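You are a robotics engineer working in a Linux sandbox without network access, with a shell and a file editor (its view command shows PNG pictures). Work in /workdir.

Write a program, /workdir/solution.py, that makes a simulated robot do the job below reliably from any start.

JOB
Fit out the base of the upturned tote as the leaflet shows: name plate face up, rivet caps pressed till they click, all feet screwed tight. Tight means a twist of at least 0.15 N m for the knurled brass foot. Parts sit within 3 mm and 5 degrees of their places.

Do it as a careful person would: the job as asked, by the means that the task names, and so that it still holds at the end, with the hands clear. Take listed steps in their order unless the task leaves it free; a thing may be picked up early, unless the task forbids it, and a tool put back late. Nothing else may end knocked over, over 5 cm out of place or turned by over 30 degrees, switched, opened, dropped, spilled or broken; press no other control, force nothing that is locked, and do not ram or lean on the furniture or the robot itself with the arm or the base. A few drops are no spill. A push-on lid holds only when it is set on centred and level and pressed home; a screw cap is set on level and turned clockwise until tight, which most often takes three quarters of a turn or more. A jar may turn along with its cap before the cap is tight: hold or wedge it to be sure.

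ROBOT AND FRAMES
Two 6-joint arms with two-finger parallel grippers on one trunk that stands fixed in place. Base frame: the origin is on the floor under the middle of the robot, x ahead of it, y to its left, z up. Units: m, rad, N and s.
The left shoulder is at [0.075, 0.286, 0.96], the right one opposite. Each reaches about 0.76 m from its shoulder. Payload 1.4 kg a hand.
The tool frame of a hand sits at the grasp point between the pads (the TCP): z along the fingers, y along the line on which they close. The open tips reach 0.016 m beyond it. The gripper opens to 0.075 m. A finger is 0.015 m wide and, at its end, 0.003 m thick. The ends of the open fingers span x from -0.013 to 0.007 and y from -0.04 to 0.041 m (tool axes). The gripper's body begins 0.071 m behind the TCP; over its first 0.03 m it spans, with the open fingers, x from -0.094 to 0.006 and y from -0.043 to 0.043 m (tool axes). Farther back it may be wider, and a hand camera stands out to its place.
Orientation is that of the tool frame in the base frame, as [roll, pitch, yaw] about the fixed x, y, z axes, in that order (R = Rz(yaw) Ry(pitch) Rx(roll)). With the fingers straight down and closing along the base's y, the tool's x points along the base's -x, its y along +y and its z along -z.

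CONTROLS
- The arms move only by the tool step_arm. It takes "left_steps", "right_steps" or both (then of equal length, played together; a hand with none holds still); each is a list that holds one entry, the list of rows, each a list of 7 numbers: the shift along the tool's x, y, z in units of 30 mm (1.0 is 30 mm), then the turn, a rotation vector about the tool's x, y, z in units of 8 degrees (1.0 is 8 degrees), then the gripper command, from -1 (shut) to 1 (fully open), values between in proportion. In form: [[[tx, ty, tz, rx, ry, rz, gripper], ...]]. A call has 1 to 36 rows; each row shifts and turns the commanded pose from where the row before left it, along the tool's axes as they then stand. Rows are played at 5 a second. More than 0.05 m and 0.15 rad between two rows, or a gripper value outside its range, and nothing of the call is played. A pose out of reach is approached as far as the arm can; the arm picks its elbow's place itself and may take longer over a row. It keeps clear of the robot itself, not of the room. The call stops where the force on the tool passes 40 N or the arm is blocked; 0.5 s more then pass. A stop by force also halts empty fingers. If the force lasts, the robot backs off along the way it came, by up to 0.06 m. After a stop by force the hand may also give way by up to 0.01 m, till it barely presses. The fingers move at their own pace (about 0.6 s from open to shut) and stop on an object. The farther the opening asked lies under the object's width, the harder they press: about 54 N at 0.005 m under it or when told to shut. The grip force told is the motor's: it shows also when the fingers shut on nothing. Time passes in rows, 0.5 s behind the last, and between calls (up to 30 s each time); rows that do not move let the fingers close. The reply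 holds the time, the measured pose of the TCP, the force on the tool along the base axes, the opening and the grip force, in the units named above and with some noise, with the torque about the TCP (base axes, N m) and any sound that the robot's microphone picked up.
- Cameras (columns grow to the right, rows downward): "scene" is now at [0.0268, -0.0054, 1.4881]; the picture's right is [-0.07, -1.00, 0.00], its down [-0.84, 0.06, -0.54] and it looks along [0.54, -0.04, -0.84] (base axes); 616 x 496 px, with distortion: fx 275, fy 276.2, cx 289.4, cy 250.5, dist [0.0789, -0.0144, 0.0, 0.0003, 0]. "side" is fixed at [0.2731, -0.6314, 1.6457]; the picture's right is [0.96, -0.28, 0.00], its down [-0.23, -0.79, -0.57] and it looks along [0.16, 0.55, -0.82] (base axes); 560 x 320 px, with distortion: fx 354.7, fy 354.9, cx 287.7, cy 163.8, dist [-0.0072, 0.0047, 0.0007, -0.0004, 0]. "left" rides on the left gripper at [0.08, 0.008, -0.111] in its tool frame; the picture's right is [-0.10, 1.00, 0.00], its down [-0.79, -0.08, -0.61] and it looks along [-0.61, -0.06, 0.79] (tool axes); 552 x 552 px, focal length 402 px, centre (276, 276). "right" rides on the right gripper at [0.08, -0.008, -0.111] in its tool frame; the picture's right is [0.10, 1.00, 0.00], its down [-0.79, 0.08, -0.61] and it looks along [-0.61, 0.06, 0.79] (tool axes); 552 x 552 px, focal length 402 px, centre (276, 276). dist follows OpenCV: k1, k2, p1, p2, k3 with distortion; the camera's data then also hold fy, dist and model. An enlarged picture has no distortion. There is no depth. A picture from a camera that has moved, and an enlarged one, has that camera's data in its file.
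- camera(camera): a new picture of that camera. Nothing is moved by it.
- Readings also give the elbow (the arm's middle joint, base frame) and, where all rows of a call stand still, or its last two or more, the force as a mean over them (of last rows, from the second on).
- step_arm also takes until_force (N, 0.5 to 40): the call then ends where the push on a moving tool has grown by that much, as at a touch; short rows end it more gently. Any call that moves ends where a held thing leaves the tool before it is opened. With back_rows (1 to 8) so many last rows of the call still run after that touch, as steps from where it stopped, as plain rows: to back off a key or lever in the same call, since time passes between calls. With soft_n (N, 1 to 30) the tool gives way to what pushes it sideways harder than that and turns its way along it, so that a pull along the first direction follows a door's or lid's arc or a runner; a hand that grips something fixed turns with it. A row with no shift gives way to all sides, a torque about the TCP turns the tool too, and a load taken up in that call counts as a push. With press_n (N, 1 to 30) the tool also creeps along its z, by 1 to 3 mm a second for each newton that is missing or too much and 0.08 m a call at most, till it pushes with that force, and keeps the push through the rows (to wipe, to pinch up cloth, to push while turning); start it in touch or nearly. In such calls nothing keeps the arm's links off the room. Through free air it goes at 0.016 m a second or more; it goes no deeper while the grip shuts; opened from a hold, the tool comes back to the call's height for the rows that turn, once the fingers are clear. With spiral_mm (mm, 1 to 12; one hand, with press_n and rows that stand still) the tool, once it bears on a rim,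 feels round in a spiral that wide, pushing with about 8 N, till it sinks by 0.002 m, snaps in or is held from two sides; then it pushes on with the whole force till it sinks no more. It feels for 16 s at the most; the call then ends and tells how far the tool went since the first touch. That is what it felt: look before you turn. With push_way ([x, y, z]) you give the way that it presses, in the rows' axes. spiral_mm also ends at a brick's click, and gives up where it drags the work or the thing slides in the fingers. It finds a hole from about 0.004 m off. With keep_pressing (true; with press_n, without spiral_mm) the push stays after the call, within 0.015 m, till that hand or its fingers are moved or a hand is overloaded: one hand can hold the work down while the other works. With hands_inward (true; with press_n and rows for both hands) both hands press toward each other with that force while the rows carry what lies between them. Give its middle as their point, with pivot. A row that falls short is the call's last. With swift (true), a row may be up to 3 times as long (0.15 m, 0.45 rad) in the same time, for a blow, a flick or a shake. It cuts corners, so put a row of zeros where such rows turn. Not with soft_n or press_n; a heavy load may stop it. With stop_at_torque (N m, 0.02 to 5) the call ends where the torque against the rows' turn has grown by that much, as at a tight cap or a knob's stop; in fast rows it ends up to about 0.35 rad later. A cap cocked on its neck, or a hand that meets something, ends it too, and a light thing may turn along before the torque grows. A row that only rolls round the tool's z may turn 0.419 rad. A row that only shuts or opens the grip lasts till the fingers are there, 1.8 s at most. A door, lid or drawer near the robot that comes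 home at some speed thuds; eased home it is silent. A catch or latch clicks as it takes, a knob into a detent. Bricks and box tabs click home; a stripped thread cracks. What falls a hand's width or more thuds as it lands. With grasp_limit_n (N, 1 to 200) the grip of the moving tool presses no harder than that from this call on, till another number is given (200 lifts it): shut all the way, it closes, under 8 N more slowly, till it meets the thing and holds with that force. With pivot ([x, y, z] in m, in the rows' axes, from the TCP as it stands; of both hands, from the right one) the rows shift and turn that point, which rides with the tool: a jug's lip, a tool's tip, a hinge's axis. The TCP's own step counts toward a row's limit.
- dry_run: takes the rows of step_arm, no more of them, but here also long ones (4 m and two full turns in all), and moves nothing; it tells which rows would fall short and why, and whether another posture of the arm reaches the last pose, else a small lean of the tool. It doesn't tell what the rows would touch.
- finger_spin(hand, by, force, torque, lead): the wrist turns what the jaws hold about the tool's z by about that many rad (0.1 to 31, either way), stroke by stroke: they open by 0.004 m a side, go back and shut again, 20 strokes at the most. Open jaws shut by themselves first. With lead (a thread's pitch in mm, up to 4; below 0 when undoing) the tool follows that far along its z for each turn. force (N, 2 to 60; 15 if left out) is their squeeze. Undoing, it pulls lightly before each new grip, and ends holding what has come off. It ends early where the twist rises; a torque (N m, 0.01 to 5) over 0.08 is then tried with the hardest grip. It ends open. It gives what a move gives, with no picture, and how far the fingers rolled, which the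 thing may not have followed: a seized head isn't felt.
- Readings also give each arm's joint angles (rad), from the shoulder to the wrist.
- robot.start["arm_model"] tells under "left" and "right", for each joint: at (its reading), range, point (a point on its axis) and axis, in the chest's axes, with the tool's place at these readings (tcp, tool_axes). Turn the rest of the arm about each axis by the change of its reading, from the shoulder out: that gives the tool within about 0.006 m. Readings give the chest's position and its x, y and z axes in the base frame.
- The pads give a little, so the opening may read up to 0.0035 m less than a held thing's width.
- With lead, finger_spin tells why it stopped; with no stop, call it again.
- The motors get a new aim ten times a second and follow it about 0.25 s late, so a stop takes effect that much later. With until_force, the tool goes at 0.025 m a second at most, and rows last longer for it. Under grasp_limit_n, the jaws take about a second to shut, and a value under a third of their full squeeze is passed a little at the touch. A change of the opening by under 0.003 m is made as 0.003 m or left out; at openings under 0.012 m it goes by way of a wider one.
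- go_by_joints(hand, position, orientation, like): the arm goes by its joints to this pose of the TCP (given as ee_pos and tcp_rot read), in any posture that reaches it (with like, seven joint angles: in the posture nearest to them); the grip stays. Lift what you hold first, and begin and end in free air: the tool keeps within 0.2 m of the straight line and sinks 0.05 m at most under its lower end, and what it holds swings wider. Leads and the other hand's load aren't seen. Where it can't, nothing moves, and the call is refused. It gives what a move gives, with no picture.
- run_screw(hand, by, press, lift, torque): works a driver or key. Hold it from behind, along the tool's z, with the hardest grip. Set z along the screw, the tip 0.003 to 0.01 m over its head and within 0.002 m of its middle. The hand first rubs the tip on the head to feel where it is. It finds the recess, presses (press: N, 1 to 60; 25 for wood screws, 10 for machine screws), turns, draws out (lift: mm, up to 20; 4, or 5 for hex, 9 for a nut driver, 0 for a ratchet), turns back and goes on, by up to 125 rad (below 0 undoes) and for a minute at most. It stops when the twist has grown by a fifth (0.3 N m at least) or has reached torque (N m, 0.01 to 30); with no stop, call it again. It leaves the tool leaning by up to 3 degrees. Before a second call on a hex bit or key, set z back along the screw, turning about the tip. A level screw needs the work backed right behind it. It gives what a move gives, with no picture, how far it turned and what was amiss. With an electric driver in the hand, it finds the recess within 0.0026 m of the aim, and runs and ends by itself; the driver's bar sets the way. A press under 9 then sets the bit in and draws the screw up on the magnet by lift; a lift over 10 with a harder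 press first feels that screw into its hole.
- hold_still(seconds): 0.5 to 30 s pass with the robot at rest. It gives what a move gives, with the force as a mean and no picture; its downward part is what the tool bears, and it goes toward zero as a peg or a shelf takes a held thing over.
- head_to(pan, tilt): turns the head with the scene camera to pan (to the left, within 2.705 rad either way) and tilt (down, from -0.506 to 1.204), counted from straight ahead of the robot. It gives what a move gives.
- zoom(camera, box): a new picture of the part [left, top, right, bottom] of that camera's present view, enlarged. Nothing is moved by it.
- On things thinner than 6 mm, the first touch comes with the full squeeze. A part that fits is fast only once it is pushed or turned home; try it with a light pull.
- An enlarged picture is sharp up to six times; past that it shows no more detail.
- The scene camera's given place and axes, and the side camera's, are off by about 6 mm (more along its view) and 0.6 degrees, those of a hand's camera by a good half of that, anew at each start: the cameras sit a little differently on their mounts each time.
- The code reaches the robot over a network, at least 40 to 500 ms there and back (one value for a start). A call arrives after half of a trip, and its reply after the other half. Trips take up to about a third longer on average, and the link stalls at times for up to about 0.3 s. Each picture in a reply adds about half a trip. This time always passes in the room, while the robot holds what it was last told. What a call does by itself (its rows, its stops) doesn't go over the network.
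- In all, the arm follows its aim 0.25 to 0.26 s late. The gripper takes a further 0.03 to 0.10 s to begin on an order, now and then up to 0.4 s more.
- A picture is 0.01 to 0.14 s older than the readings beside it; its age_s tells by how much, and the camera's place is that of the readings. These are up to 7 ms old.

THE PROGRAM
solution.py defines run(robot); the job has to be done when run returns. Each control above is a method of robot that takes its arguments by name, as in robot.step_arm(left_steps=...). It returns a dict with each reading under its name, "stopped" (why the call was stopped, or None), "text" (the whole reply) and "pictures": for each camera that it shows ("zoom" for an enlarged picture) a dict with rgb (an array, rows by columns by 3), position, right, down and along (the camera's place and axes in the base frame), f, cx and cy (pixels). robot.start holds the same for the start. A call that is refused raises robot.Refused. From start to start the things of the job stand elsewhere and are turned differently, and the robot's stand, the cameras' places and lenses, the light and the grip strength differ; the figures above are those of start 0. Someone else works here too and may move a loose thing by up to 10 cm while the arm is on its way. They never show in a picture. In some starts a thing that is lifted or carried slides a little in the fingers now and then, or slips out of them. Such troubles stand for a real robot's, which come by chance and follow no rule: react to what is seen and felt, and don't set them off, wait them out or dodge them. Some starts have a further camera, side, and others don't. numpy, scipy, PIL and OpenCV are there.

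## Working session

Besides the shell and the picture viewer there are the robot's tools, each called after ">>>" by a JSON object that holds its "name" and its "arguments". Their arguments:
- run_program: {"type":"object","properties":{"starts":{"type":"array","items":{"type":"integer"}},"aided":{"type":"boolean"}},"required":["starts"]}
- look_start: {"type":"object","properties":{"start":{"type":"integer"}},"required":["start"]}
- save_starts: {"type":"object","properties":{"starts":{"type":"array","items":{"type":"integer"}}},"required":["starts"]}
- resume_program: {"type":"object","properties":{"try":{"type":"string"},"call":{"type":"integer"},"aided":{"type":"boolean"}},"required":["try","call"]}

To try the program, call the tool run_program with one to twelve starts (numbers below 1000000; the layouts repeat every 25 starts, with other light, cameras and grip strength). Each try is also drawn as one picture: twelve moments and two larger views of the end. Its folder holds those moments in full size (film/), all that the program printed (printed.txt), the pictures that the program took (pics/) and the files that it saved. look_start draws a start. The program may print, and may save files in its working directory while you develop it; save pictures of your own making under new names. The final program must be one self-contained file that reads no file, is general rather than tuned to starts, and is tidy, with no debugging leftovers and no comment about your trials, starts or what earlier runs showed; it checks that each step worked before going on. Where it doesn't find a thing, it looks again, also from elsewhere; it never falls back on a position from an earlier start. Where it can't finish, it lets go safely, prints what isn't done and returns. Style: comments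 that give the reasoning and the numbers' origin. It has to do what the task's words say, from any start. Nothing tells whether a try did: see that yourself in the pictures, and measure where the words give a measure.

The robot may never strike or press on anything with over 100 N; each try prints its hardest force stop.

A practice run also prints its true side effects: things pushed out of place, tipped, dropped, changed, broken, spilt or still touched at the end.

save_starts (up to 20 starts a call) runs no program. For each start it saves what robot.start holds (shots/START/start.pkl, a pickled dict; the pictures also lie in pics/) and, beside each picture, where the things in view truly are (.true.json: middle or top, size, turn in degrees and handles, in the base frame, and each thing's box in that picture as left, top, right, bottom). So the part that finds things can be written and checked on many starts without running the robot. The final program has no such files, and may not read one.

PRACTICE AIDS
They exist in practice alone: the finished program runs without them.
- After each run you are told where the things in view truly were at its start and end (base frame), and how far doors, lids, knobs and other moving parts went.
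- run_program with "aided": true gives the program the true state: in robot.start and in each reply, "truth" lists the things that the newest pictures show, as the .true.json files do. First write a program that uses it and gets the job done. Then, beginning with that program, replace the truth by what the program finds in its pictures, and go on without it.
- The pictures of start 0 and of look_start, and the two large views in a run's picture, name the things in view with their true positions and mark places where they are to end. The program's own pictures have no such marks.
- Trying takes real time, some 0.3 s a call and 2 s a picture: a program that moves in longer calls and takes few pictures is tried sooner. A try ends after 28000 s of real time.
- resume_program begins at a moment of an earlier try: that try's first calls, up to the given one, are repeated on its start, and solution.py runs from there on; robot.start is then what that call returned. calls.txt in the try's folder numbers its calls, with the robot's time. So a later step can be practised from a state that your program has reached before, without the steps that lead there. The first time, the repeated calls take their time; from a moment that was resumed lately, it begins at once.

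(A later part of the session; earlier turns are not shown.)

```bash
cd /workdir && cat src/g_parts.py src/e_rig.py src/f_move.py
```

```text
# ---------------------------------------------------------------------------------------------------------------
# The parts, and fitting their outlines to pictures
# ---------------------------------------------------------------------------------------------------------------
def ring(radius, z, x=0.0, y=0.0, n=32):
    angles = np.arange(n) * 2 * np.pi / n
    return np.c_[x + radius * np.cos(angles), y + radius * np.sin(angles), np.full(n, z)]


class Kind:
    """A kind of part. Its frame lies in the middle of its underside, with x along its length."""

    def __init__(self, name, corners, rims, colour, spread, holes=(), face=None):
        self.name = name
        self.corners = np.vstack(corners)       # their convex hull is the part's shape
        self.shown = np.vstack(face or corners)     # and this is what stands out of it in a picture
        self.half, self.height = self.corners[:, :2].max(0), self.corners[:, 2].max()
        self.band = self.corners[self.corners[:, 1] > self.half[1] - 1e-6, 2].max()    # height of its straight side
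        self.rims = rims                        # circles (radius, z, x) that show while their face is toward the camera
        self.colour, self.spread = vec(*colour), vec(*spread)   # of (blue, yellow)
        self.holes = [vec(x, 0, 0) for x in holes]
        self.round = not holes

    def likeness(self, blue, yellow):
        d = (np.stack([blue, yellow], -1) - self.colour) / self.spread
        return 1 / (1 + (d ** 2).sum(-1) ** 2)


def slab(length, width, corner, *heights):
    return [ring(corner, z, sx * (length / 2 - corner), sy * (width / 2 - corner), 16)
            for sx in (-1, 1) for sy in (-1, 1) for z in heights]


def turned(*profile):
    return [ring(radius, z, n=48) for radius, z in profile]


FOOT = Kind("foot", turned((0.011, 0), (0.011, 0.0097), (0.0092, 0.013), (0.0054, 0.0157)), [(0.0037, 0, 0), (0.0105, 0, 0)],
            (-1.0, 0.19), (0.75, 0.14))
CAP = Kind("cap", turned((0.0065, 0), (0.007, 0.0006), (0.007, 0.0077), (0.005, 0.010)),
           [(0.005, 0.010, 0), (0.0033, 0, 0), (0.0065, 0, 0)], (0.0, 0.0), (0.2, 0.07))
STUD = Kind("stud", turned((0.003, 0), (0.003, 0.0112), (0.002, 0.0128)), [(0.002, 0.0128, 0)], (0, 0), (1, 1))
POST = Kind("post", turned((0.0025, 0), (0.0025, 0.0074), (0.0016, 0.0091)), [(0.0016, 0.0091, 0)], (0, 0), (1, 1))
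# The plate's polished sides mirror what it lies over, so only its face can be told from that.
PLATE = Kind("plate", slab(0.082, 0.024, 0.005, 0, 0.003), [(0.0033, 0.003, x) for x in (0.031, -0.031)],
             (-0.9, 0.17), (0.55, 0.11), (0.031, -0.031), slab(0.082, 0.024, 0.005, 0.0025))
RUNNER = Kind("runner", slab(0.204, 0.026, 0.008, 0, 0.005), [(0.0037, z, x) for x in (0.086, -0.086) for z in (0, 0.005)],
              (-0.42, -0.11), (0.3, 0.07), (0.086, -0.086))


def finger_mask(view, M, width):
    """The pixels that the fingers and their rail hide. M: the tool in the camera."""
    mask = np.zeros(view.light.shape, np.uint8)
    balls = hand_hull(round(width, 3))
    solid = balls[(balls[:, 3] == 0) & (balls[:, 2] > -0.06), :3]
    for block in (solid[(solid[:, 1] > 0) & (solid[:, 2] > -0.05)], solid[(solid[:, 1] < 0) & (solid[:, 2] > -0.05)],
                  solid[solid[:, 2] < -0.05]):
        cv2.fillConvexPoly(mask, cv2.convexHull(view.pixels(apply(M, block)).round().astype(np.int32)), 1)
    return cv2.dilate(mask, np.ones((int(view.f / 130) * 2 + 1,) * 2))


def outline(kind, view, C):
    """Points (part's frame) on the part's outline and round its holes, and the way out of the part in the picture."""
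    loops = [kind.shown[cv2.convexHull(view.pixels(apply(C, kind.shown)).astype(np.float32), returnPoints=False)[:, 0]]]
    eye = inv(C)[:3, 3]
    loops += [ring(radius, z, x, n=48) for radius, z, x in kind.rims if unit(eye - (x, 0, z))[2] * (1 if z else -1) > 0.1]
    points, normals, rims = [], [], []
    for i, loop in enumerate(loops):
        loop = np.vstack([loop, loop[:1]])
        uv = view.pixels(apply(C, loop))
        steps = np.diff(uv, axis=0)
        length = np.r_[0, np.cumsum(np.linalg.norm(steps, axis=1) + 1e-9)]
        at = (np.arange(n := (24 if i else 48) if kind.round else (12 if i else 120)) + 0.5) / n * length[-1]
        k = np.searchsorted(length, at) - 1
        t = ((at - length[k]) / np.diff(length)[k])[:, None]
        depth = apply(C, loop)[:, 2:]
        t = t * depth[k] / (t * depth[k] + (1 - t) * depth[k + 1])      # even in the picture, not on the part
        across = steps[k, ::-1] * (1, -1) / np.diff(length)[k, None]
        outward = np.sign(((uv[k] - uv.mean(0)) * across).sum(1, keepdims=True)) * (-1 if i else 1)
        points.append(loop[k] * (1 - t) + loop[k + 1] * t)
        normals.append(across * outward)
        rims.append(np.full(n, i > 0))
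    return np.vstack(points), np.vstack(normals), np.concatenate(rims)


def edge_profiles(kind, view, uv, normals, rims, offsets):
    """How much each place along each normal looks like the part's edge; NaN where it is hidden."""
    grid = uv[:, None] + offsets[None, :, None] * normals[:, None]
    blur = max(1.0, view.f / 800)
    at = {d: [view.sample(image, grid + d * blur * normals[:, None]) for image in (view.blue, view.yellow, view.light)]
          for d in (-2, -0.7, 0.7, 2)}
    change = np.sqrt(sum((w * (a - b)) ** 2 for w, a, b in zip((1, 3, 1 if kind.round else 0.4), at[-0.7], at[0.7])))
    if not kind.round:                  # the round parts mirror their surroundings, so any sharp edge may be theirs
        leaving = kind.likeness(*at[-2][:2]) - kind.likeness(*at[2][:2])
        change *= np.clip(np.where(rims[:, None], np.maximum(leaving, 2 * (at[-2][2] - at[2][2])), leaving), 0, 1)
    return change + view.sample(np.where(view.hidden, np.nan, 0).astype(np.float32), grid)


def fit_outline(kind, view, T, covariance, reach):
    """Fits a part near the pose T, searching reach (m) to each side of its outline. Returns the pose, its covariance
    and the share of the visible outline that was found where it should be.

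    A seventh unknown lets all edges lie up to 0.04 mm too far out or in, so that size is not trusted blindly for depth.
    """
    C0 = inv(view.T) @ T
    root = np.diag(np.full(7, 0.00004))
    root[:6, :6] = np.linalg.cholesky(covariance + 1e-14 * np.eye(6))
    u = np.zeros(7)
    for stage, window in enumerate((reach, 0.0015, 0.0008, 0.0005)):
        C = C0 @ nudge(root @ u)
        points, normals, rims = outline(kind, view, C)
        uv, scale = view.pixels(apply(C, points)), view.f / max(C[2, 3], 0.05)
        window = max(window * scale, 2.0)
        offsets = np.linspace(-1.5, 1.5, 61) * window
        profiles = edge_profiles(kind, view, uv, normals, rims, offsets)
        shown = np.isfinite(profiles[:, 27:34]).all(1)
        profiles, expected = np.nan_to_num(profiles), np.zeros(len(uv))
        if stage == 0:                  # first the shift in the picture that suits the whole outline best
            shifts = np.array(list(itertools.product(np.linspace(-window, window, 31), repeat=2)))
            index = np.round(shifts @ normals.T / window * 20 + 30).astype(int)
            soft = np.sqrt(cv2.GaussianBlur(profiles, (7, 1), 0))
            expected = normals @ shifts[soft[np.arange(len(uv)), index].sum(1).argmax()]
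            window = max(0.4 * window, 2.0)
        weighted = profiles * np.exp(-0.5 * ((offsets - expected[:, None]) / window) ** 2)
        near_peak = np.abs(offsets - offsets[weighted.argmax(1), None])
        crest = np.where(near_peak < max(1.5, view.f / 600, 1.1 * (offsets[1] - offsets[0])), profiles, 0) ** 2
        found = (weighted.max(1) > 0.02) & shown
        if found.sum() < 10:
            return T, covariance, 0.0
        edges = uv + normals * (crest @ offsets / (crest.sum(1) + 1e-12))[:, None]

        def misses(u):
            return ((view.pixels(apply(C0 @ nudge(root @ u), points)) - edges) * normals).sum(1) + root[6] @ u * scale

        J = np.array([misses(u + 0.01 * d) - misses(u) for d in np.eye(7)]).T / 0.01
        for _ in range(6):              # Gauss-Newton with Cauchy weights; four neighbouring points count as one
            miss = misses(u)
            noise = max(0.0001 * scale, 0.3, np.median(np.abs(miss[found])))
            weights = found / (noise ** 2 + miss ** 2) / 4
            information = J.T @ (J * weights[:, None]) + np.eye(7)
            u = u - np.linalg.solve(information, J.T @ (weights * miss) + u)
    tolerance = max(0.0004 * scale, 0.7) * (1 if kind.round else 1.8)       # a slab's chamfer shows light or dark
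    share = (found & (np.abs(misses(u)) < tolerance)).sum() / max(shown.sum(), len(uv) / 3)
    return T @ nudge(root @ u), (root @ np.linalg.inv(information) @ root.T)[:6, :6], float(share)


def evidence(kind, view, T):
    """How well a picture bears out the pose T: +1 for an outline that is sharp all round and -1 for none, and half as much
    for each rim inside it. The rims tell apart postures that have the same outline. Shadows and sheen are not sharp."""
    C = inv(view.T) @ T
    points, normals, rims = outline(kind, view, C)
    uv, step = view.pixels(apply(C, points)), max(0.7, 0.0003 * view.f / max(C[2, 3], 0.05))
    profiles = edge_profiles(kind, view, uv, normals, rims, step * np.arange(-4, 4.1, 0.5))
    sharp = profiles[:, 6:11].max(1) - 1.3 * np.maximum(profiles[:, :4].mean(1), profiles[:, -4:].mean(1))
    inside = ((uv[~rims] - uv[:, None]) * normals[~rims]).sum(2).min(1) > 3 * step
    bore = rims & (np.linalg.norm(points[:, :2], axis=1) < 0.004)       # it has two edges, so any strong one counts
    votes = np.clip(np.where(bore, profiles.max(1) / 0.16, sharp / np.where(rims, 0.04, 0.03)), 0, 2) - 1
    return float(np.nansum(votes[inside | ~rims]) / (~rims).sum())


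def present(kind, view, T):
    """Whether a part whose outline fits at T is really there. A round outline also fits the shadow round a bare pin; but
    then the evidence is under -0.4 and at most 0.3 of the inside has the part's colour, against over 0 and 0.7."""
    if not kind.round:
        return True
    uv = view.project(apply(T, ring(0.72 * kind.half[0], kind.band)))[None]
    shown = view.sample(view.hidden.astype(np.float32), uv) == 0
    colour = kind.likeness(view.sample(view.blue, uv), view.sample(view.yellow, uv))[shown]
    return shown.any() and evidence(kind, view, T) + 2 * colour.mean() > 0.8


class Thing:
    """A part, or the tote: its pose T, and the covariance of a small motion in its own axes."""

    def __init__(self, kind, T, *doubt):
        self.kind, self.T, self.covariance = kind, T, np.zeros((6, 6))
        self.loosen(*doubt)

    def loosen(self, shift=0.0, height=0.0, tilt=0.0, spin=0.0):
        """Adds doubt: level shift, height, tilt, and spin about the vertical."""
        R = np.kron(np.eye(2), self.T[:3, :3])
        self.covariance = self.covariance + R.T @ np.diag(vec(shift, shift, height, tilt, tilt, spin) ** 2 + 1e-12) @ R

    def refine(self, view, reach, least=0.6, feature=None):
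        """Takes in a picture of the thing, or of a feature (kind, pose) on it, if enough of the outline fits."""
        kind, at = feature or (self.kind, np.eye(4))
        into, back = adjoint(inv(at)), adjoint(at)
        T, covariance, share = fit_outline(kind, view, self.T @ at, into @ self.covariance @ into.T, reach)
        if share >= least:
            self.T, self.covariance = T @ inv(at), back @ covariance @ back.T
        return share >= least

    @property
    def tilt(self):
        return float(np.arccos(np.clip(self.T[2, 2], -1, 1)))

    @property
    def middle(self):
        return apply(self.T, (0, 0, self.kind.band / 2))


# ---------------------------------------------------------------------------------------------------------------
# The robot's controls
# ---------------------------------------------------------------------------------------------------------------
class Rig:
    """Thin layer over the robot: keeps the arms' readings, turns poses into rows, and gives calibrated views."""

    def __init__(self, robot):
        self.robot = robot
        pictures = {hand: robot.start["pictures"].get(hand) or robot.camera(camera=hand)["pictures"][hand] for hand in HANDS}
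        self.arms = {hand: Arm(robot.start, hand, View(pictures[hand])) for hand in HANDS}
        self.calibration = Calibration(self.arms)
        self.casts = {}                 # each camera's colour cast, once it has seen the mat
        self.reply = robot.start
        self.snapped = False            # set by the sound of a cap going home

    def call(self, control, **arguments):
        self.reply = getattr(self.robot, control)(**arguments)
        sounds = "".join(self.reply["text"].lower().split("heard")[1:])
        self.snapped = self.snapped or "snap" in sounds or "click" in sounds
        for arm in self.arms.values():
            if arm.hand + "_ee_pos" in self.reply:
                arm.note(self.reply)
        return self.reply

    def play(self, arm, path, jaws=None, **options):
        """Steps the commanded pose as the path steps from its first pose. Returns why it stopped, or None."""
        rows = []
        for i in range(1, len(path)):
            step = unnudge(inv(path[i - 1]) @ path[i])
            arm.jaw = arm.jaw if jaws is None else jaws[i - 1]
            rows.append([*map(float, step[:3] / 0.03), *map(float, step[3:] / rad(8)), 2 * float(arm.jaw) / JAW_OPEN - 1])
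        for i in range(0, len(rows), 36):
            stopped = self.call("step_arm", **{arm.hand + "_steps": [rows[i:i + 36]]}, **options)["stopped"]
            if stopped:                 # this sets the command back to where the arm is
                arm.command, arm.lead = None, np.zeros(6)
                return stopped
        return None

    def follow(self, arm, path, step=0.048, turn=0.145, **options):
        """Plays a path of joint angles. Each joint's command leads by its friction, the way that it has last turned."""
        poses = []
        for before, q in zip(path[:1] + path, path):
            arm.lead = np.clip(arm.lead + 8 * (q - before), -arm.FRICTION, arm.FRICTION)
            P = arm.chain(q + arm.lead)[0]
            poses += line(poses[-1], P, step, turn)[1:] if poses else [P]
        return self.play(arm, poses, **options)

    def look(self, camera, box=None):
        if box is None:
            view = View(self.robot.camera(camera=camera)["pictures"][camera])
        else:
            view = View(self.robot.zoom(camera=camera, box=[int(b) for b in box])["pictures"]["zoom"])
        view.balance(self.casts.get(camera, (0, 0)))
        view.stance = None
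        if camera in self.arms:
            arm = self.arms[camera]
            view.told = arm.read @ arm.mount    # the place given with the picture strays from the readings by some mm
            view.stance = stance_at(arm, arm.q, arm.way)
            view.hidden = finger_mask(view, inv(arm.camera_in_tool), arm.width)
        view.T = self.calibration.camera(view)
        return view


def line(A, B, step=0.03, turn=0.12):
    """Poses from A to B, both included, with the TCP on a straight line."""
    shift, spin = B[:3, 3] - A[:3, 3], rotvec(A[:3, :3].T @ B[:3, :3])
    n = max(1, int(np.ceil(max(norm(shift) / step, norm(spin) / turn) - 1e-9)))
    return [frame(A[:3, :3] @ rot(spin * i / n), A[:3, 3] + shift * i / n) for i in range(n + 1)]


# ---------------------------------------------------------------------------------------------------------------
# Free room, and moves through it
# ---------------------------------------------------------------------------------------------------------------
class Trouble(Exception):
    """A step did not come out as it should."""


def attitude(yaw, lean=0.0, tilt=0.0):
    """A hand that points down with its camera behind it as seen along yaw. Lean turns it about the closing line, so
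    that the fingers point ahead and the camera sinks; tilt lifts one finger against the other."""
    return rot_z(yaw) @ rot([tilt, 0, 0]) @ rot([0, -lean, 0]) @ DOWN


@functools.lru_cache(maxsize=None)
def hand_hull(width):
    """Balls (x, y, z, radius) on the outside of the hand, in the tool's frame."""
    balls = []
    for side in (-1, 1):
        for z in np.arange(TIP_Z, -0.05, -0.007):
            back = np.interp(z, (-0.047, -0.030, TIP_Z), (-0.085, -0.045, -0.006))
            thick = np.interp(z, (-0.040, TIP_Z), (0.035, 0.003))
            across = np.linspace(0, thick, 2 + int(thick / 0.015))
            balls += [(x, side * (width / 2 + y), z, 0) for x in (back, 0.007) for y in across]
            balls += [(x, side * (width / 2 + y), z, 0) for x in np.arange(-0.001, back, -0.014) for y in (0, thick)]
        rail = max(0.050, width / 2 + 0.035)
        balls += [(x, side * y, z, 0) for x, z in ((-0.094, -0.055), (-0.094, -0.085), (0.006, -0.055), (0.006, -0.085))
                  for y in np.linspace(0.006, rail, 5)]
        balls += [(x, side * rail, z, 0) for x in np.linspace(-0.077, -0.011, 5) for z in (-0.055, -0.085)]
    balls += [(-0.044, 0, z, 0.034) for z in (-0.10, -0.13)]
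    balls += [(0.083, 0, -0.113, 0.023), (0.05, 0, -0.113, 0.010), (0.02, 0, -0.113, 0.010)]     # camera and its rod
    return np.array(balls)


def arm_hull(arm, q, width, load=(), caution=0.0):
    """Balls round the hand, what it carries (balls in the tool's frame), the wrist and the forearm.

    The fingertips are placed by sight, so errors grow with the distance from them: the balls grow by caution times that.
    """
    tool, joints, _ = arm.chain(arm.true_angles(q))
    hand = np.vstack([hand_hull(round(width, 3)), *load])
    links = [joints[4], joints[5]] + [joints[3] + (joints[2] - joints[3]) * t for t in np.linspace(0, 1, 5)]
    from_tips = np.r_[np.minimum(TIP_Z - hand[:, 2], 0.12), [0.12] * len(links)]
    radii = np.r_[hand[:, 3], [0.048] * len(links)] + caution * from_tips
    return np.c_[np.vstack([apply(tool, hand[:, :3]), links]), radii]


def box(T, half, low, high):
    """An upright box round the level frame T, from the height low to high, as (frame's inverse, half sizes)."""
    return inv(flat(T[0, 3], T[1, 3], (low + high) / 2, heading(T))), vec(half[0], half[1], (high - low) / 2)


def gap(balls, boxes):
    """The least distance between balls and boxes; below zero where they overlap."""
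    frames, halves = np.array([b[0] for b in boxes]), np.array([b[1] for b in boxes])
    beyond = np.abs(balls[:, :3] @ frames[:, :3, :3].transpose(0, 2, 1) + frames[:, None, :3, 3]) - halves[:, None]
    distance = np.sqrt((np.maximum(beyond, 0) ** 2).sum(2)) + np.minimum(beyond.max(2), 0)
    return float((distance - balls[:, 3]).min())


# The robot's own deck, and side walls that keep the arms over the bench.
FENCE = [box(flat(-0.06, 0, 0, 0), (0.20, 0.45), 0.5, 0.91),
         box(flat(0.4, 0.76, 0, 0), (1.0, 0.2), 0.5, 1.6), box(flat(0.4, -0.92, 0, 0), (1.0, 0.2), 0.5, 1.6)]


def raised(arm, q, height):
    """Joint angles with the TCP straight over its place at q, the hand leaning outward as far as reach demands."""
    T = arm.true_pose(q)
    if T[2, 3] >= height:
        return q
    outward = np.cross(unit((T[:3, 3] - arm.base) * (1, 1, 0)), UP)
    for lean in rad(np.arange(0, 50, 6)):
        found = arm.solve(frame(rot(outward * lean) @ T[:3, :3], (T[0, 3], T[1, 3], height)), q)
        if found is not None:
            return found
    return None


def joint_path(stations):
    """Even joint steps through the stations, small enough for one row each."""
    path = [stations[0]]
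    for a, b in zip(stations, stations[1:]):
        d = np.abs(b - a)
        n = int(np.ceil(max((d @ (0.6, 0.6, 0.45, 0.25, 0.2, 0.05)) / 0.045, (d[[0, 4, 5]].sum() + abs(sum((b - a)[1:4]))) / 0.13)))
        path += [a + (b - a) * i / n for i in range(1, n + 1)]
    return path


def plan_route(arm, goal, boxes, width, load=()):
    """The lowest joint path to the goal that keeps 25 mm clear (near its ends: as clear as they are). Failing that, the
    one that comes closest to it, if it keeps 10 mm; or None."""
    ends = [(arm.true_pose(q)[:3, 3], gap(arm_hull(arm, q, width, load), boxes)) for q in (arm.q, goal)]
    best = (np.inf, None)
    for height in (0.0, 0.80, 0.84, 0.92, 0.95, 0.98, 1.01, 1.05):
        over = [raised(arm, q, height) for q in (arm.q, goal)]
        if over[0] is None or over[1] is None:
            continue
        halfway = [raised(arm, q, (end[2] + height) / 2) for q, (end, _) in zip((arm.q, goal), ends)]
        path, lack = joint_path([q for q in (arm.q, halfway[0], *over, halfway[1], goal) if q is not None]), 0.0
        for q in path[1:-1]:
            tcp, room = arm.true_pose(q)[:3, 3], gap(arm_hull(arm, q, width, load), boxes)
            wanted = min([0.025] + [there - 0.003 + 0.1 * norm(tcp - end) for end, there in ends])
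            lack = max(lack, wanted - room if room > min(0.010, wanted - 0.002) else np.inf)
            if lack >= best[0]:
                break
        best = min(best, (lack, path), key=lambda route: route[0])
        if lack == 0:
            break
    return best[1]
```

```bash
cd /workdir && cat src/h_bench.py
```

```text
# ---------------------------------------------------------------------------------------------------------------
# What stands where, and which grips and stances there are
# ---------------------------------------------------------------------------------------------------------------
def box_round(kind, T, margin=0.002):
    """The upright box round a part."""
    level = flat(0, 0, 0, heading(T))
    corners = apply(inv(level) @ T, kind.corners)
    low, high = corners.min(0), corners.max(0)
    return box(level @ frame(p=(low + high) / 2), (high - low)[:2] / 2 + margin, low[2] - 0.01, high[2] + margin / 2)


def balls_round(kind, T):
    """Balls that cover a part."""
    reach = kind.half[0] - kind.half[1]
    centres = [(x, 0, kind.height / 2) for x in np.linspace(-reach, reach, 1 + int(reach / 0.008))]
    return np.c_[apply(T, centres), np.full(len(centres), kind.half[1] + 0.001)]


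# The leaflet's steps in their order, with the seats on the tote. A foot's seat is where it sits before it is turned.
STEPS = {PLATE: [frame()], CAP: [frame(p=post + PLATE.height * UP) for post in POSTS],
         RUNNER: [frame(p=(0, stud[1], 0)) for stud in STUDS[:2]], FOOT: [frame(p=stud + 0.0085 * UP) for stud in STUDS]}


class Bench:
    def __init__(self):
        self.board = None               # level frame, x along the board's length
        self.tote = None                # a Thing
        self.reserved = []              # boxes round the place that the tote is to be moved to
        self.loose = []                 # Things
        self.fitted = []                # (kind, pose on the tote)
        self.unfinished = False         # whether the last of these has yet to be pressed or screwed home

    def inside_board(self, p):
        """How far a point lies inside the board's edge."""
        return float((BOARD_HALF - np.abs(apply(inv(self.board), p)[:2])).min())

    def pins(self):
        return [(STUD, frame(p=p)) for p in STUDS] + [(POST, frame(p=p)) for p in POSTS]

    def landmarks(self):
        """The round things whose places on the tote are known: its bare pins, and finished caps and feet."""
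        bare = [pin for pin in self.pins() if all(norm((pin[1] - at)[:2, 3]) > 0.01 for kind, at in self.fitted if kind.round)]
        return bare + [(kind, at) for kind, at in self.fitted[:len(self.fitted) - self.unfinished] if kind.round]

    def tote_boxes(self, T, fitted):
        return ([box(T, PLINTH_HALF + 0.002, 0.7, PLINTH_Z), box(T, HANDLES_HALF, 0.7, HANDLES_Z),
                 box(T, TOTE_HALF + (0.002, 0.004), 0.7, T[2, 3])]
                + [box_round(kind, T @ at, 0.001) for kind, at in self.pins() + fitted])

    def fixtures(self):
        return [box(self.board @ frame(p=(x, y, 0)), half, 0.7, top) for x, y, half, top in FIXTURES]

    def small_boxes(self, without=None):
        return self.fixtures() + [box_round(part.kind, part.T) for part in self.loose if part is not without]

    def boxes(self, without=None, tote=True):
        """What is in a hand's way. One part may be left out: a loose one, or a fitted one by its pose."""
        if self.tote is None:           # till the bench has been seen, nothing on it is taken to be higher than the tote
            return FENCE + [box(flat(0.5, 0, 0, 0), (1, 1), 0.5, TOTE_Z + 0.02)]
        return (FENCE + [box(flat(0.5, 0, 0, 0), (1, 1), 0.5, TABLE_Z), box(self.board, BOARD_HALF, 0.5, BOARD_Z)]
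                + self.tote_boxes(self.tote.T, [entry for entry in self.fitted if entry[1] is not without]) * tote
                + self.small_boxes(without))

    def missing(self):
        """The kinds of which not all parts have been found."""
        found = [part.kind for part in self.loose] + [kind for kind, _ in self.fitted]
        return [kind for kind, seats in STEPS.items() if found.count(kind) < len(seats)]

    def taken(self, p):
        """Whether a point lies in a part that is already known, or in a pin."""
        known = [(part.kind, part.T) for part in self.loose]
        known += [(kind, self.tote.T @ at) for kind, at in self.pins() + self.fitted]
        return any(gap(np.r_[p, 0][None], [box_round(kind, T, 0.002)]) < 0.002 for kind, T in known)

    def behind_tote(self, eyes, points):
        """For each eye and each point, whether the tote stands between them."""
        eyes, points = apply(inv(self.tote.T), eyes)[:, None], apply(inv(self.tote.T), points)
        hidden = False
        for z in (0.005, -0.03, -0.065, -0.1):
            t = (z - points[:, 2:]) / np.maximum(eyes[..., 2:] - points[:, 2:], 1e-3)
            hidden = hidden | (t > 0.0)[..., 0] & (np.abs(points + t * (eyes - points))[..., :2] < TOTE_HALF + 0.004).all(-1)
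        return hidden & (points[:, 2] < -0.01)

    def postures(self, kind, T):
        """How a part seen near T may lie, as (orientation, height of what it lies on, doubt of tilt, doubt of spin)."""
        inside = self.inside_board(T[:3, 3])
        floors = [TOTE_Z] if T[2, 3] > 0.85 else [BOARD_Z] * (inside > -0.008) + [TABLE_Z] * (inside < 0.002)
        if not kind.round:
            R, on_slats = rot_z(heading(T)), gap(balls_round(kind, T), self.fixtures()) < -0.004
            levels = [REST_Z] if on_slats else floors + [TOTE_Z + pin.height for pin in (POST, STUD) if TOTE_Z in floors]
            # Or one end is propped up by about 12 mm: on a slat, a pin, the plinth or the board's edge.
            return ([(R, level, 0.01, 0.03) for level in levels]
                    + [(R @ rot([0, way * 0.006 / kind.half[0], 0]), floor, 0.06, 0.03) for floor in floors for way in (1, -1)])
        postures = [(rot([turn, 0, 0]), floor, 0.006, 0.0) for floor in floors for turn in (0, np.pi)]
        postures += [(rot_z(yaw) @ rot([0, tilt, 0]), floors[0], 0.04, 0.2)     # on its side, or on its shoulder
                     for yaw in YAWS[::3] for tilt in rad([90, 116 if kind is FOOT else 127])]
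        if -0.02 < inside < 0.006:      # with one side on the board and the other on the table, a foot leans by 33 degrees
            p = apply(inv(self.board), T[:3, 3])
            axis = np.argmin(BOARD_HALF - np.abs(p[:2]))
            postures.append((rot(np.cross(UP, self.board[:3, axis]) * np.sign(p[axis]) * rad(33)), TABLE_Z, 0.08, 0.08))
        return postures

    def recognise(self, kind, view, near):
        """(evidence, Thing) for the posture that best suits a picture of a part whose middle is expected at near. Some
        postures have the same outline; among those, the nearest to the expected one wins."""
        eye, expected = view.T[:3, 3], near[:3, 2]

        def onto(T, floor):
            # Mostly along the line of sight; but in a flat view a millimetre of height would make many of distance.
            ray, up = unit(apply(T, (0, 0, kind.height / 2)) - eye), floor - lowest(kind, T)
            share = 1 / (1 + (0.5 / ray[2]) ** 2)
            return shifted(T, up * (share * ray / ray[2] + (1 - share) * UP))

        results = []
        for reach in (0.014, 0.006):    # the second round starts from the best of the first
            for R, floor, tilt, spin in self.postures(kind, near):
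                part = Thing(kind, onto(frame(R, near[:3, 3] - R[:, 2] * kind.height / 2), floor), reach / 2, 0.003, tilt, spin)
                T, _, share = fit_outline(kind, view, part.T, part.covariance, reach)
                level, afloat = tilt < 0.02, lowest(kind, T) - floor
                if kind.round:
                    score = evidence(kind, view, T) + 0.25 * max(0.0, T[:3, 2] @ expected) ** 2 - (afloat / 0.015) ** 2
                    score -= ((T[2, 2] - R[2, 2]) / 0.35) ** 2
                else:
                    score = 2.2 * share - (0.9 + (afloat / 0.015) ** 2 if level else 1.0 + (afloat / 0.006) ** 2)
                R = T[:3, :3] if not level else R if kind.round else rot_z(heading(T))
                part = Thing(kind, onto(frame(R, T[:3, 3]), floor), 0.001, 0.0005 + abs(afloat) / 2, tilt / 2, spin / 4)
                results.append((score, part))
            best = max(results, key=lambda result: result[0])
            near = best[1].T @ frame(p=(0, 0, kind.height / 2))
        return best


HOVER = 0.028                           # every grip and every placing is come down to from this much higher
CLEAR = 0.005                           # between each open finger and the part
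LEANS = rad(np.arange(-35, 46, 5))      # beyond these the finger rail or the camera would touch what the part lies on
YAWS = rad(np.arange(-180, 180, 10))


def opening(kind):
    return 2 * (kind.half[1] + CLEAR)


def lean_cost(lean):
    """Leaning costs a little, and more once the camera's view gets too flat to show distance well."""
    return 0.3 * abs(lean) + 4 * max(0.0, lean - rad(25)) ** 2 + 4 * max(0.0, -lean - rad(20)) ** 2


def lean_in_hand(H):
    """The lean that the hand must have for a part that lies at H in it to be upright."""
    return float(np.arctan2(-H[0, 2], -H[2, 2]))


def lowest(kind, T):
    return float(apply(T, kind.corners)[:, 2].min())


def round_grip(kind, T, R):
    """Where a hand turned as R grips a round part at T: with the part's straight side as far inside the pads as can be,
    while the fingertips stay 1.5 mm off the floor and would not keep the part from being stood on its underside."""
    middle = apply(T, (0, 0, kind.band / 2))
    x, deep = np.meshgrid(np.arange(-0.005, 0.0061, 0.00025), np.arange(0.0005, 0.0051, 0.00025))
    limits = [(-R[2], middle[2] - lowest(kind, T) - 0.0015 - abs(R[2, 1]) * (opening(kind) / 2 + 0.003))]
    if -0.4 < T[2, 2] < 0.9:
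        limits.append((-R.T @ T[:3, 2], kind.band / 2 + 0.0015))
    beyond = np.max([(side - x) * down[0] + deep * down[2] - room for down, room in limits for side in (-0.006, 0.007)], 0)
    best = np.argmax(np.minimum(0.007 - x, x + 0.006) * deep - np.maximum(beyond, 0))
    return frame(R, middle - R @ vec(x.flat[best], 0, TIP_Z - deep.flat[best]))


def squared(kind, H):
    """How a part at H comes to lie when the pads close on it: midway between them and, if round, square to them."""
    middle = frame(p=(0.0 if kind.round else inv(H)[0, 3], 0, kind.band / 2))
    M = H @ middle
    turn = rot(np.cross(H[:3, 2], unit(H[:3, 2] * (1, 0, 1)))) if kind.round else np.eye(3)
    return frame(turn @ M[:3, :3], M[:3, 3] * (1, 0, 1)) @ inv(middle)


def slab_grip(kind, R, offset, under):
    """The tool in the frame of a plate or runner: its higher fingertip reaches that far under the underside."""
    corner = vec(np.interp(-R[2, 0], (-0.25, 0.25), (-0.006, 0.007)), 0, TIP_Z)
    dip = min((R @ vec(x, 0, TIP_Z))[2] for x in (-0.006, 0.007))
    p = vec(offset, 0, 0) - R @ corner
    return frame(R, (p[0], p[1], -under - dip - kind.half[1] * abs(R[2, 1])))


def strain(arm, P, width, boxes):
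    """The cost of working at the tool pose P, come down to from above: infinite if out of reach or room, else it grows
    with a nearly straight elbow, a joint near its end, earlier setbacks there, and things close by. The fingertips may
    brush what is below."""
    q = arm.solve(P, margin=0.06)
    if q is None or gap(arm_hull(arm, q, width, caution=0.06) + (0, 0, 0.0015, 0), boxes) < 0:
        return np.inf
    over = arm.solve(shifted(P, HOVER * UP), q)
    body = np.c_[apply(P, [(-0.044, 0, z) for z in (-0.03, -0.09, -0.15)]), [0.075] * 3]
    if over is None or gap(body, FENCE[:1]) < 0:    # the controls keep the hand's body about 65 mm from the robot's deck
        return np.inf
    to_end = np.minimum(q - arm.limits[0], arm.limits[1] - q)[[3, 4, 5]].min()
    setbacks = sum(norm(unnudge(inv(P) @ other) / np.repeat((0.08, 0.5), 3)) < 1 for other in arm.setbacks)
    return (1.5 * max(0.0, 0.95 - min(q[2], over[2])) + 2 * max(0.0, 0.25 - to_end) + 0.7 * setbacks
            + 0.4 * (gap(arm_hull(arm, q, width, caution=0.15), boxes) < 0))


def cheapest(options, cost):
    """(total cost, option) of the best of the options (own cost, option), or (inf, None)."""
    best = (np.inf, None)
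    for own, option in sorted(options, key=lambda entry: entry[0]):
        if own >= best[0]:
            break
        total = own + cost(*option)
        if total < best[0]:
            best = (total, option)
    return best


def on_floor(kind, P, floor):
    """The tool pose P, raised if need be for the open fingertips to stay 1 mm over the floor; and by how much."""
    reach = opening(kind) / 2 + 0.003
    short = max(0.0, floor + 0.001 - apply(P, [(x, y, TIP_Z) for x in (-0.006, 0.007) for y in (-reach, reach)])[:, 2].min())
    return shifted(P, short * UP), short


def seat_stance(arm, kind, H, seat, tote, boxes):
    """(cost, pose on the tote) for setting a part that lies at H in the hand onto its seat, turned as is easiest."""
    if abs(lean_in_hand(H)) > rad(48):
        return np.inf, None
    turns = YAWS if kind.round else (0.0, np.pi)
    rolls = (0.0,) if kind.round else rad([0, -5, 5])       # the holes are wide enough for a slab to go on a little askew

    def cost(S):
        P, short = on_floor(kind, tote @ S @ inv(H), tote[2, 3])
        return np.inf if short > 0.0065 else 60 * short + strain(arm, P, opening(kind), boxes)

    # Parts fit either way round, but the name reads as in the leaflet if the plate is not turned about.
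    total, option = cheapest([(3 * abs(roll) + (kind is PLATE and turn > 0), (seat @ frame(rot_z(turn) @ rot([roll, 0, 0])),))
                              for turn in turns for roll in rolls], cost)
    return total + lean_cost(lean_in_hand(H)), option and option[0]


def grips(kind, T):
    """(cost, grip) of the ways to take a part that lies at T. A grip gives the tool's pose for the part's pose."""
    if kind.round:
        for yaw, lean, tilt in itertools.product(YAWS, LEANS, rad([0, -10, 10])):      # tilting gains 4 cm of room
            R = attitude(yaw, lean, tilt)
            askew = abs(R[:, 1] @ T[:3, 2])         # the pads want the part's axis square to their closing line
            if askew < (0.3 if abs(T[2, 2]) > 0.7 else 0.15):
                yield lean_cost(lean) + 4 * askew + 4 * abs(tilt), functools.partial(round_grip, kind, R=R)
        return
    floor = max([TABLE_Z] + [z for z in (BOARD_Z, TOTE_Z) if z < lowest(kind, T) + 0.003])
    # A runner is best taken somewhat toward the camera's end, which brings that end and its hole into the picture.
    offsets = ({0.035: 0.0, 0.065: 0.4, 0.0: 0.6, -0.035: 0.9, -0.065: 1.2, 0.088: 1.4, -0.088: 1.8} if kind is RUNNER
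               else {0.0: 0.0, 0.028: 1.5, -0.028: 1.5})
    for back, (offset, cost) in itertools.product((0, np.pi), offsets.items()):
        x = -offset * np.cos(back)
        under = min(0.0025, apply(T, (x, 0, 0))[2] - floor - 0.0005)
        for lean, tilt in itertools.product(LEANS, rad([0, -5, 5, -10, 10] if under > 0.002 else [0])):
            G = slab_grip(kind, attitude(back, lean, tilt), x, under)
            yield cost + lean_cost(lean) + 4 * abs(tilt), lambda T, G=G: T @ G


def stroke(arm, foot, boxes):
    """(cost, lean, first yaw, last yaw) of the best clockwise stroke on a foot; the longer and more upright the better."""
    azimuth = np.arctan2(*(foot[:3, 3] - arm.base)[1::-1])
    yaws = azimuth + YAWS[::-1]
    best = (np.inf, None, None, None)
    for lean in sorted(LEANS[4:-1], key=abs):
        if lean_cost(lean) + 1 > best[0]:
            break
        G = inv(foot) @ round_grip(FOOT, foot, attitude(0, lean))
        costs = np.array([strain(arm, foot @ frame(rot_z(yaw)) @ G, opening(FOOT), boxes) for yaw in yaws])
        for first, steps in itertools.product(range(len(yaws)), range(3, 16)):
            if first + steps < len(yaws):
                cost = lean_cost(lean) + np.sqrt(15 / steps) + costs[first:first + steps + 1].max()
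                best = min(best, (cost, lean, yaws[first], yaws[first + steps]), key=lambda entry: entry[0])
    return best


class Plan:
    """The best way to get a part to a seat: straight there, or first to a free spot on the mat. That serves to pass it to
    the other arm, to take it anew at a better lean, and to turn it over, since the hand can lean through 80 degrees
    between taking and setting down: from upside down onto its side, and from its side onto its underside."""
    DETOUR = 1.5                        # the cost of setting a part down and taking it again

    def __init__(self, boxes, bench, part, seat):
        self.boxes, self.bench, self.part, self.kind, self.seat = boxes, bench, part, part.kind, seat
        self.known = {}

    def recall(self, work, arm, H):
        key = work.__name__, arm, round(lean_in_hand(H) / rad(2.5)) if self.kind.round else H.round(3).tobytes()
            self.known[key] = work(arm, H)
        return self.known[key][0]

    def seating(self, arm, H):
        return seat_stance(arm, self.kind, H, self.seat, self.bench.tote.T, self.boxes[arm])

    def taking(self, T, onward):
        """(cost, (arm, grip)) of the best way to take the part at T and go on with it."""
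        def cost(arm, grip):
            P = grip(T)
            own = strain(arm, P, opening(self.kind), self.boxes[arm])
            return own + self.recall(onward, arm, squared(self.kind, inv(P) @ T)) if np.isfinite(own) else own

        near = [arm for arm in self.boxes if norm((T[:3, 3] - arm.base)[:2]) < 0.67 + self.kind.half[0]]
        return cheapest([(own, (arm, grip)) for own, grip in grips(self.kind, T) for arm in near], cost)

    def spots(self, arm):
        """(cost from there on, pose) of some roomy places on the mat, in easy reach of an arm and of the one nearest to
        the seat. Reach is easiest at 0.36 m."""
        if arm in self.known:
            return self.known[arm]
        bench, kind = self.bench, self.kind
        things = bench.tote_boxes(bench.tote.T, []) + bench.reserved + bench.small_boxes(self.part)
        nearest = min(self.boxes, key=lambda other: norm(other.base - (bench.tote.T @ self.seat)[:3, 3]))
        places = []
        for x, y, yaw in itertools.product(np.arange(-0.33, 0.34, 0.03), np.arange(-0.12, 0.13, 0.03),
                                           [0.0] if kind.round else rad([0, 30, -30])):
            T = bench.board @ flat(x, y, 0, yaw)
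            balls = balls_round(kind, T)
            room = min(gap(balls, things), 0.03 + min(bench.inside_board(p) for p in balls[:, :3]) - kind.half[1])
            if room > 0.035 or not kind.round and room > 0.012:
                awkward = sum(abs(norm((T[:3, 3] - either.base)[:2]) - 0.36) for either in (arm, nearest))
                places.append((3 * awkward + 10 * max(0.0, 0.08 - room), T))
        chosen = self.known[arm] = []
        for own, T in sorted(places, key=lambda place: place[0]):
            if len(chosen) < 7 and all(norm(unnudge(inv(T) @ other) * (1, 1, 1, 0, 0, 0.1)) > 0.05 for _, other in chosen):
                chosen.append((own / 3 + self.taking(T, self.seating)[0], T))
        return chosen

    def resting(self, arm, H):
        """(cost, the part's pose) for setting it down."""
        kind, options = self.kind, []

        def cost(S, again):
            P, short = on_floor(kind, S @ inv(H), BOARD_Z)
            if short > 0.006:
                return np.inf
            total = 100 * short + strain(arm, P, opening(kind), self.boxes[arm])
            if again is not None and np.isfinite(total):
                total += min(2.0, strain(arm, round_grip(kind, S, again), opening(kind), self.boxes[arm]))
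            return total

        for onward, spot in self.spots(arm):
            if not kind.round:
                options += [(onward, (spot @ flat(0, 0, 0, turn), None)) for turn in (0, np.pi)]
                continue
            for lean in LEANS:
                tilt = wrap(lean - lean_in_hand(H))
                # It tips into a steady posture. From about 110 degrees on, its heavy top takes it all the way over.
                quarters = int(abs(tilt) > rad(45)) + int(abs(tilt) > rad(107))
                own = onward + 0.2 * lean_cost(lean) + 2 * abs(abs(tilt) - quarters * np.pi / 2) + 1.5 * self.DETOUR * quarters
                own += 10 * max(0.0, abs(tilt) - rad(100)) * (quarters == 1)
                for yaw in YAWS[::2]:
                    S = frame(attitude(yaw, lean) @ H[:3, :3], spot[:3, 3])
                    again = attitude(yaw, LEANS[-1 if tilt > 0 else 0]) if quarters else None
                    options.append((own, (shifted(S, (BOARD_Z - lowest(kind, S)) * UP), again)))
        total, option = cheapest(options, cost)
        return self.DETOUR + total, option and option[0]

    def going_on(self, arm, H):
        """(cost, (whether to the seat, pose on the tote or on the mat)) for a part that lies at H in the hand."""
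        cost, S = self.seating(arm, H)
        detour = self.resting(arm, H) if cost > self.DETOUR + 1 else (np.inf, None)
        return (cost, (True, S)) if cost <= detour[0] else (detour[0], (False, detour[1]))
```

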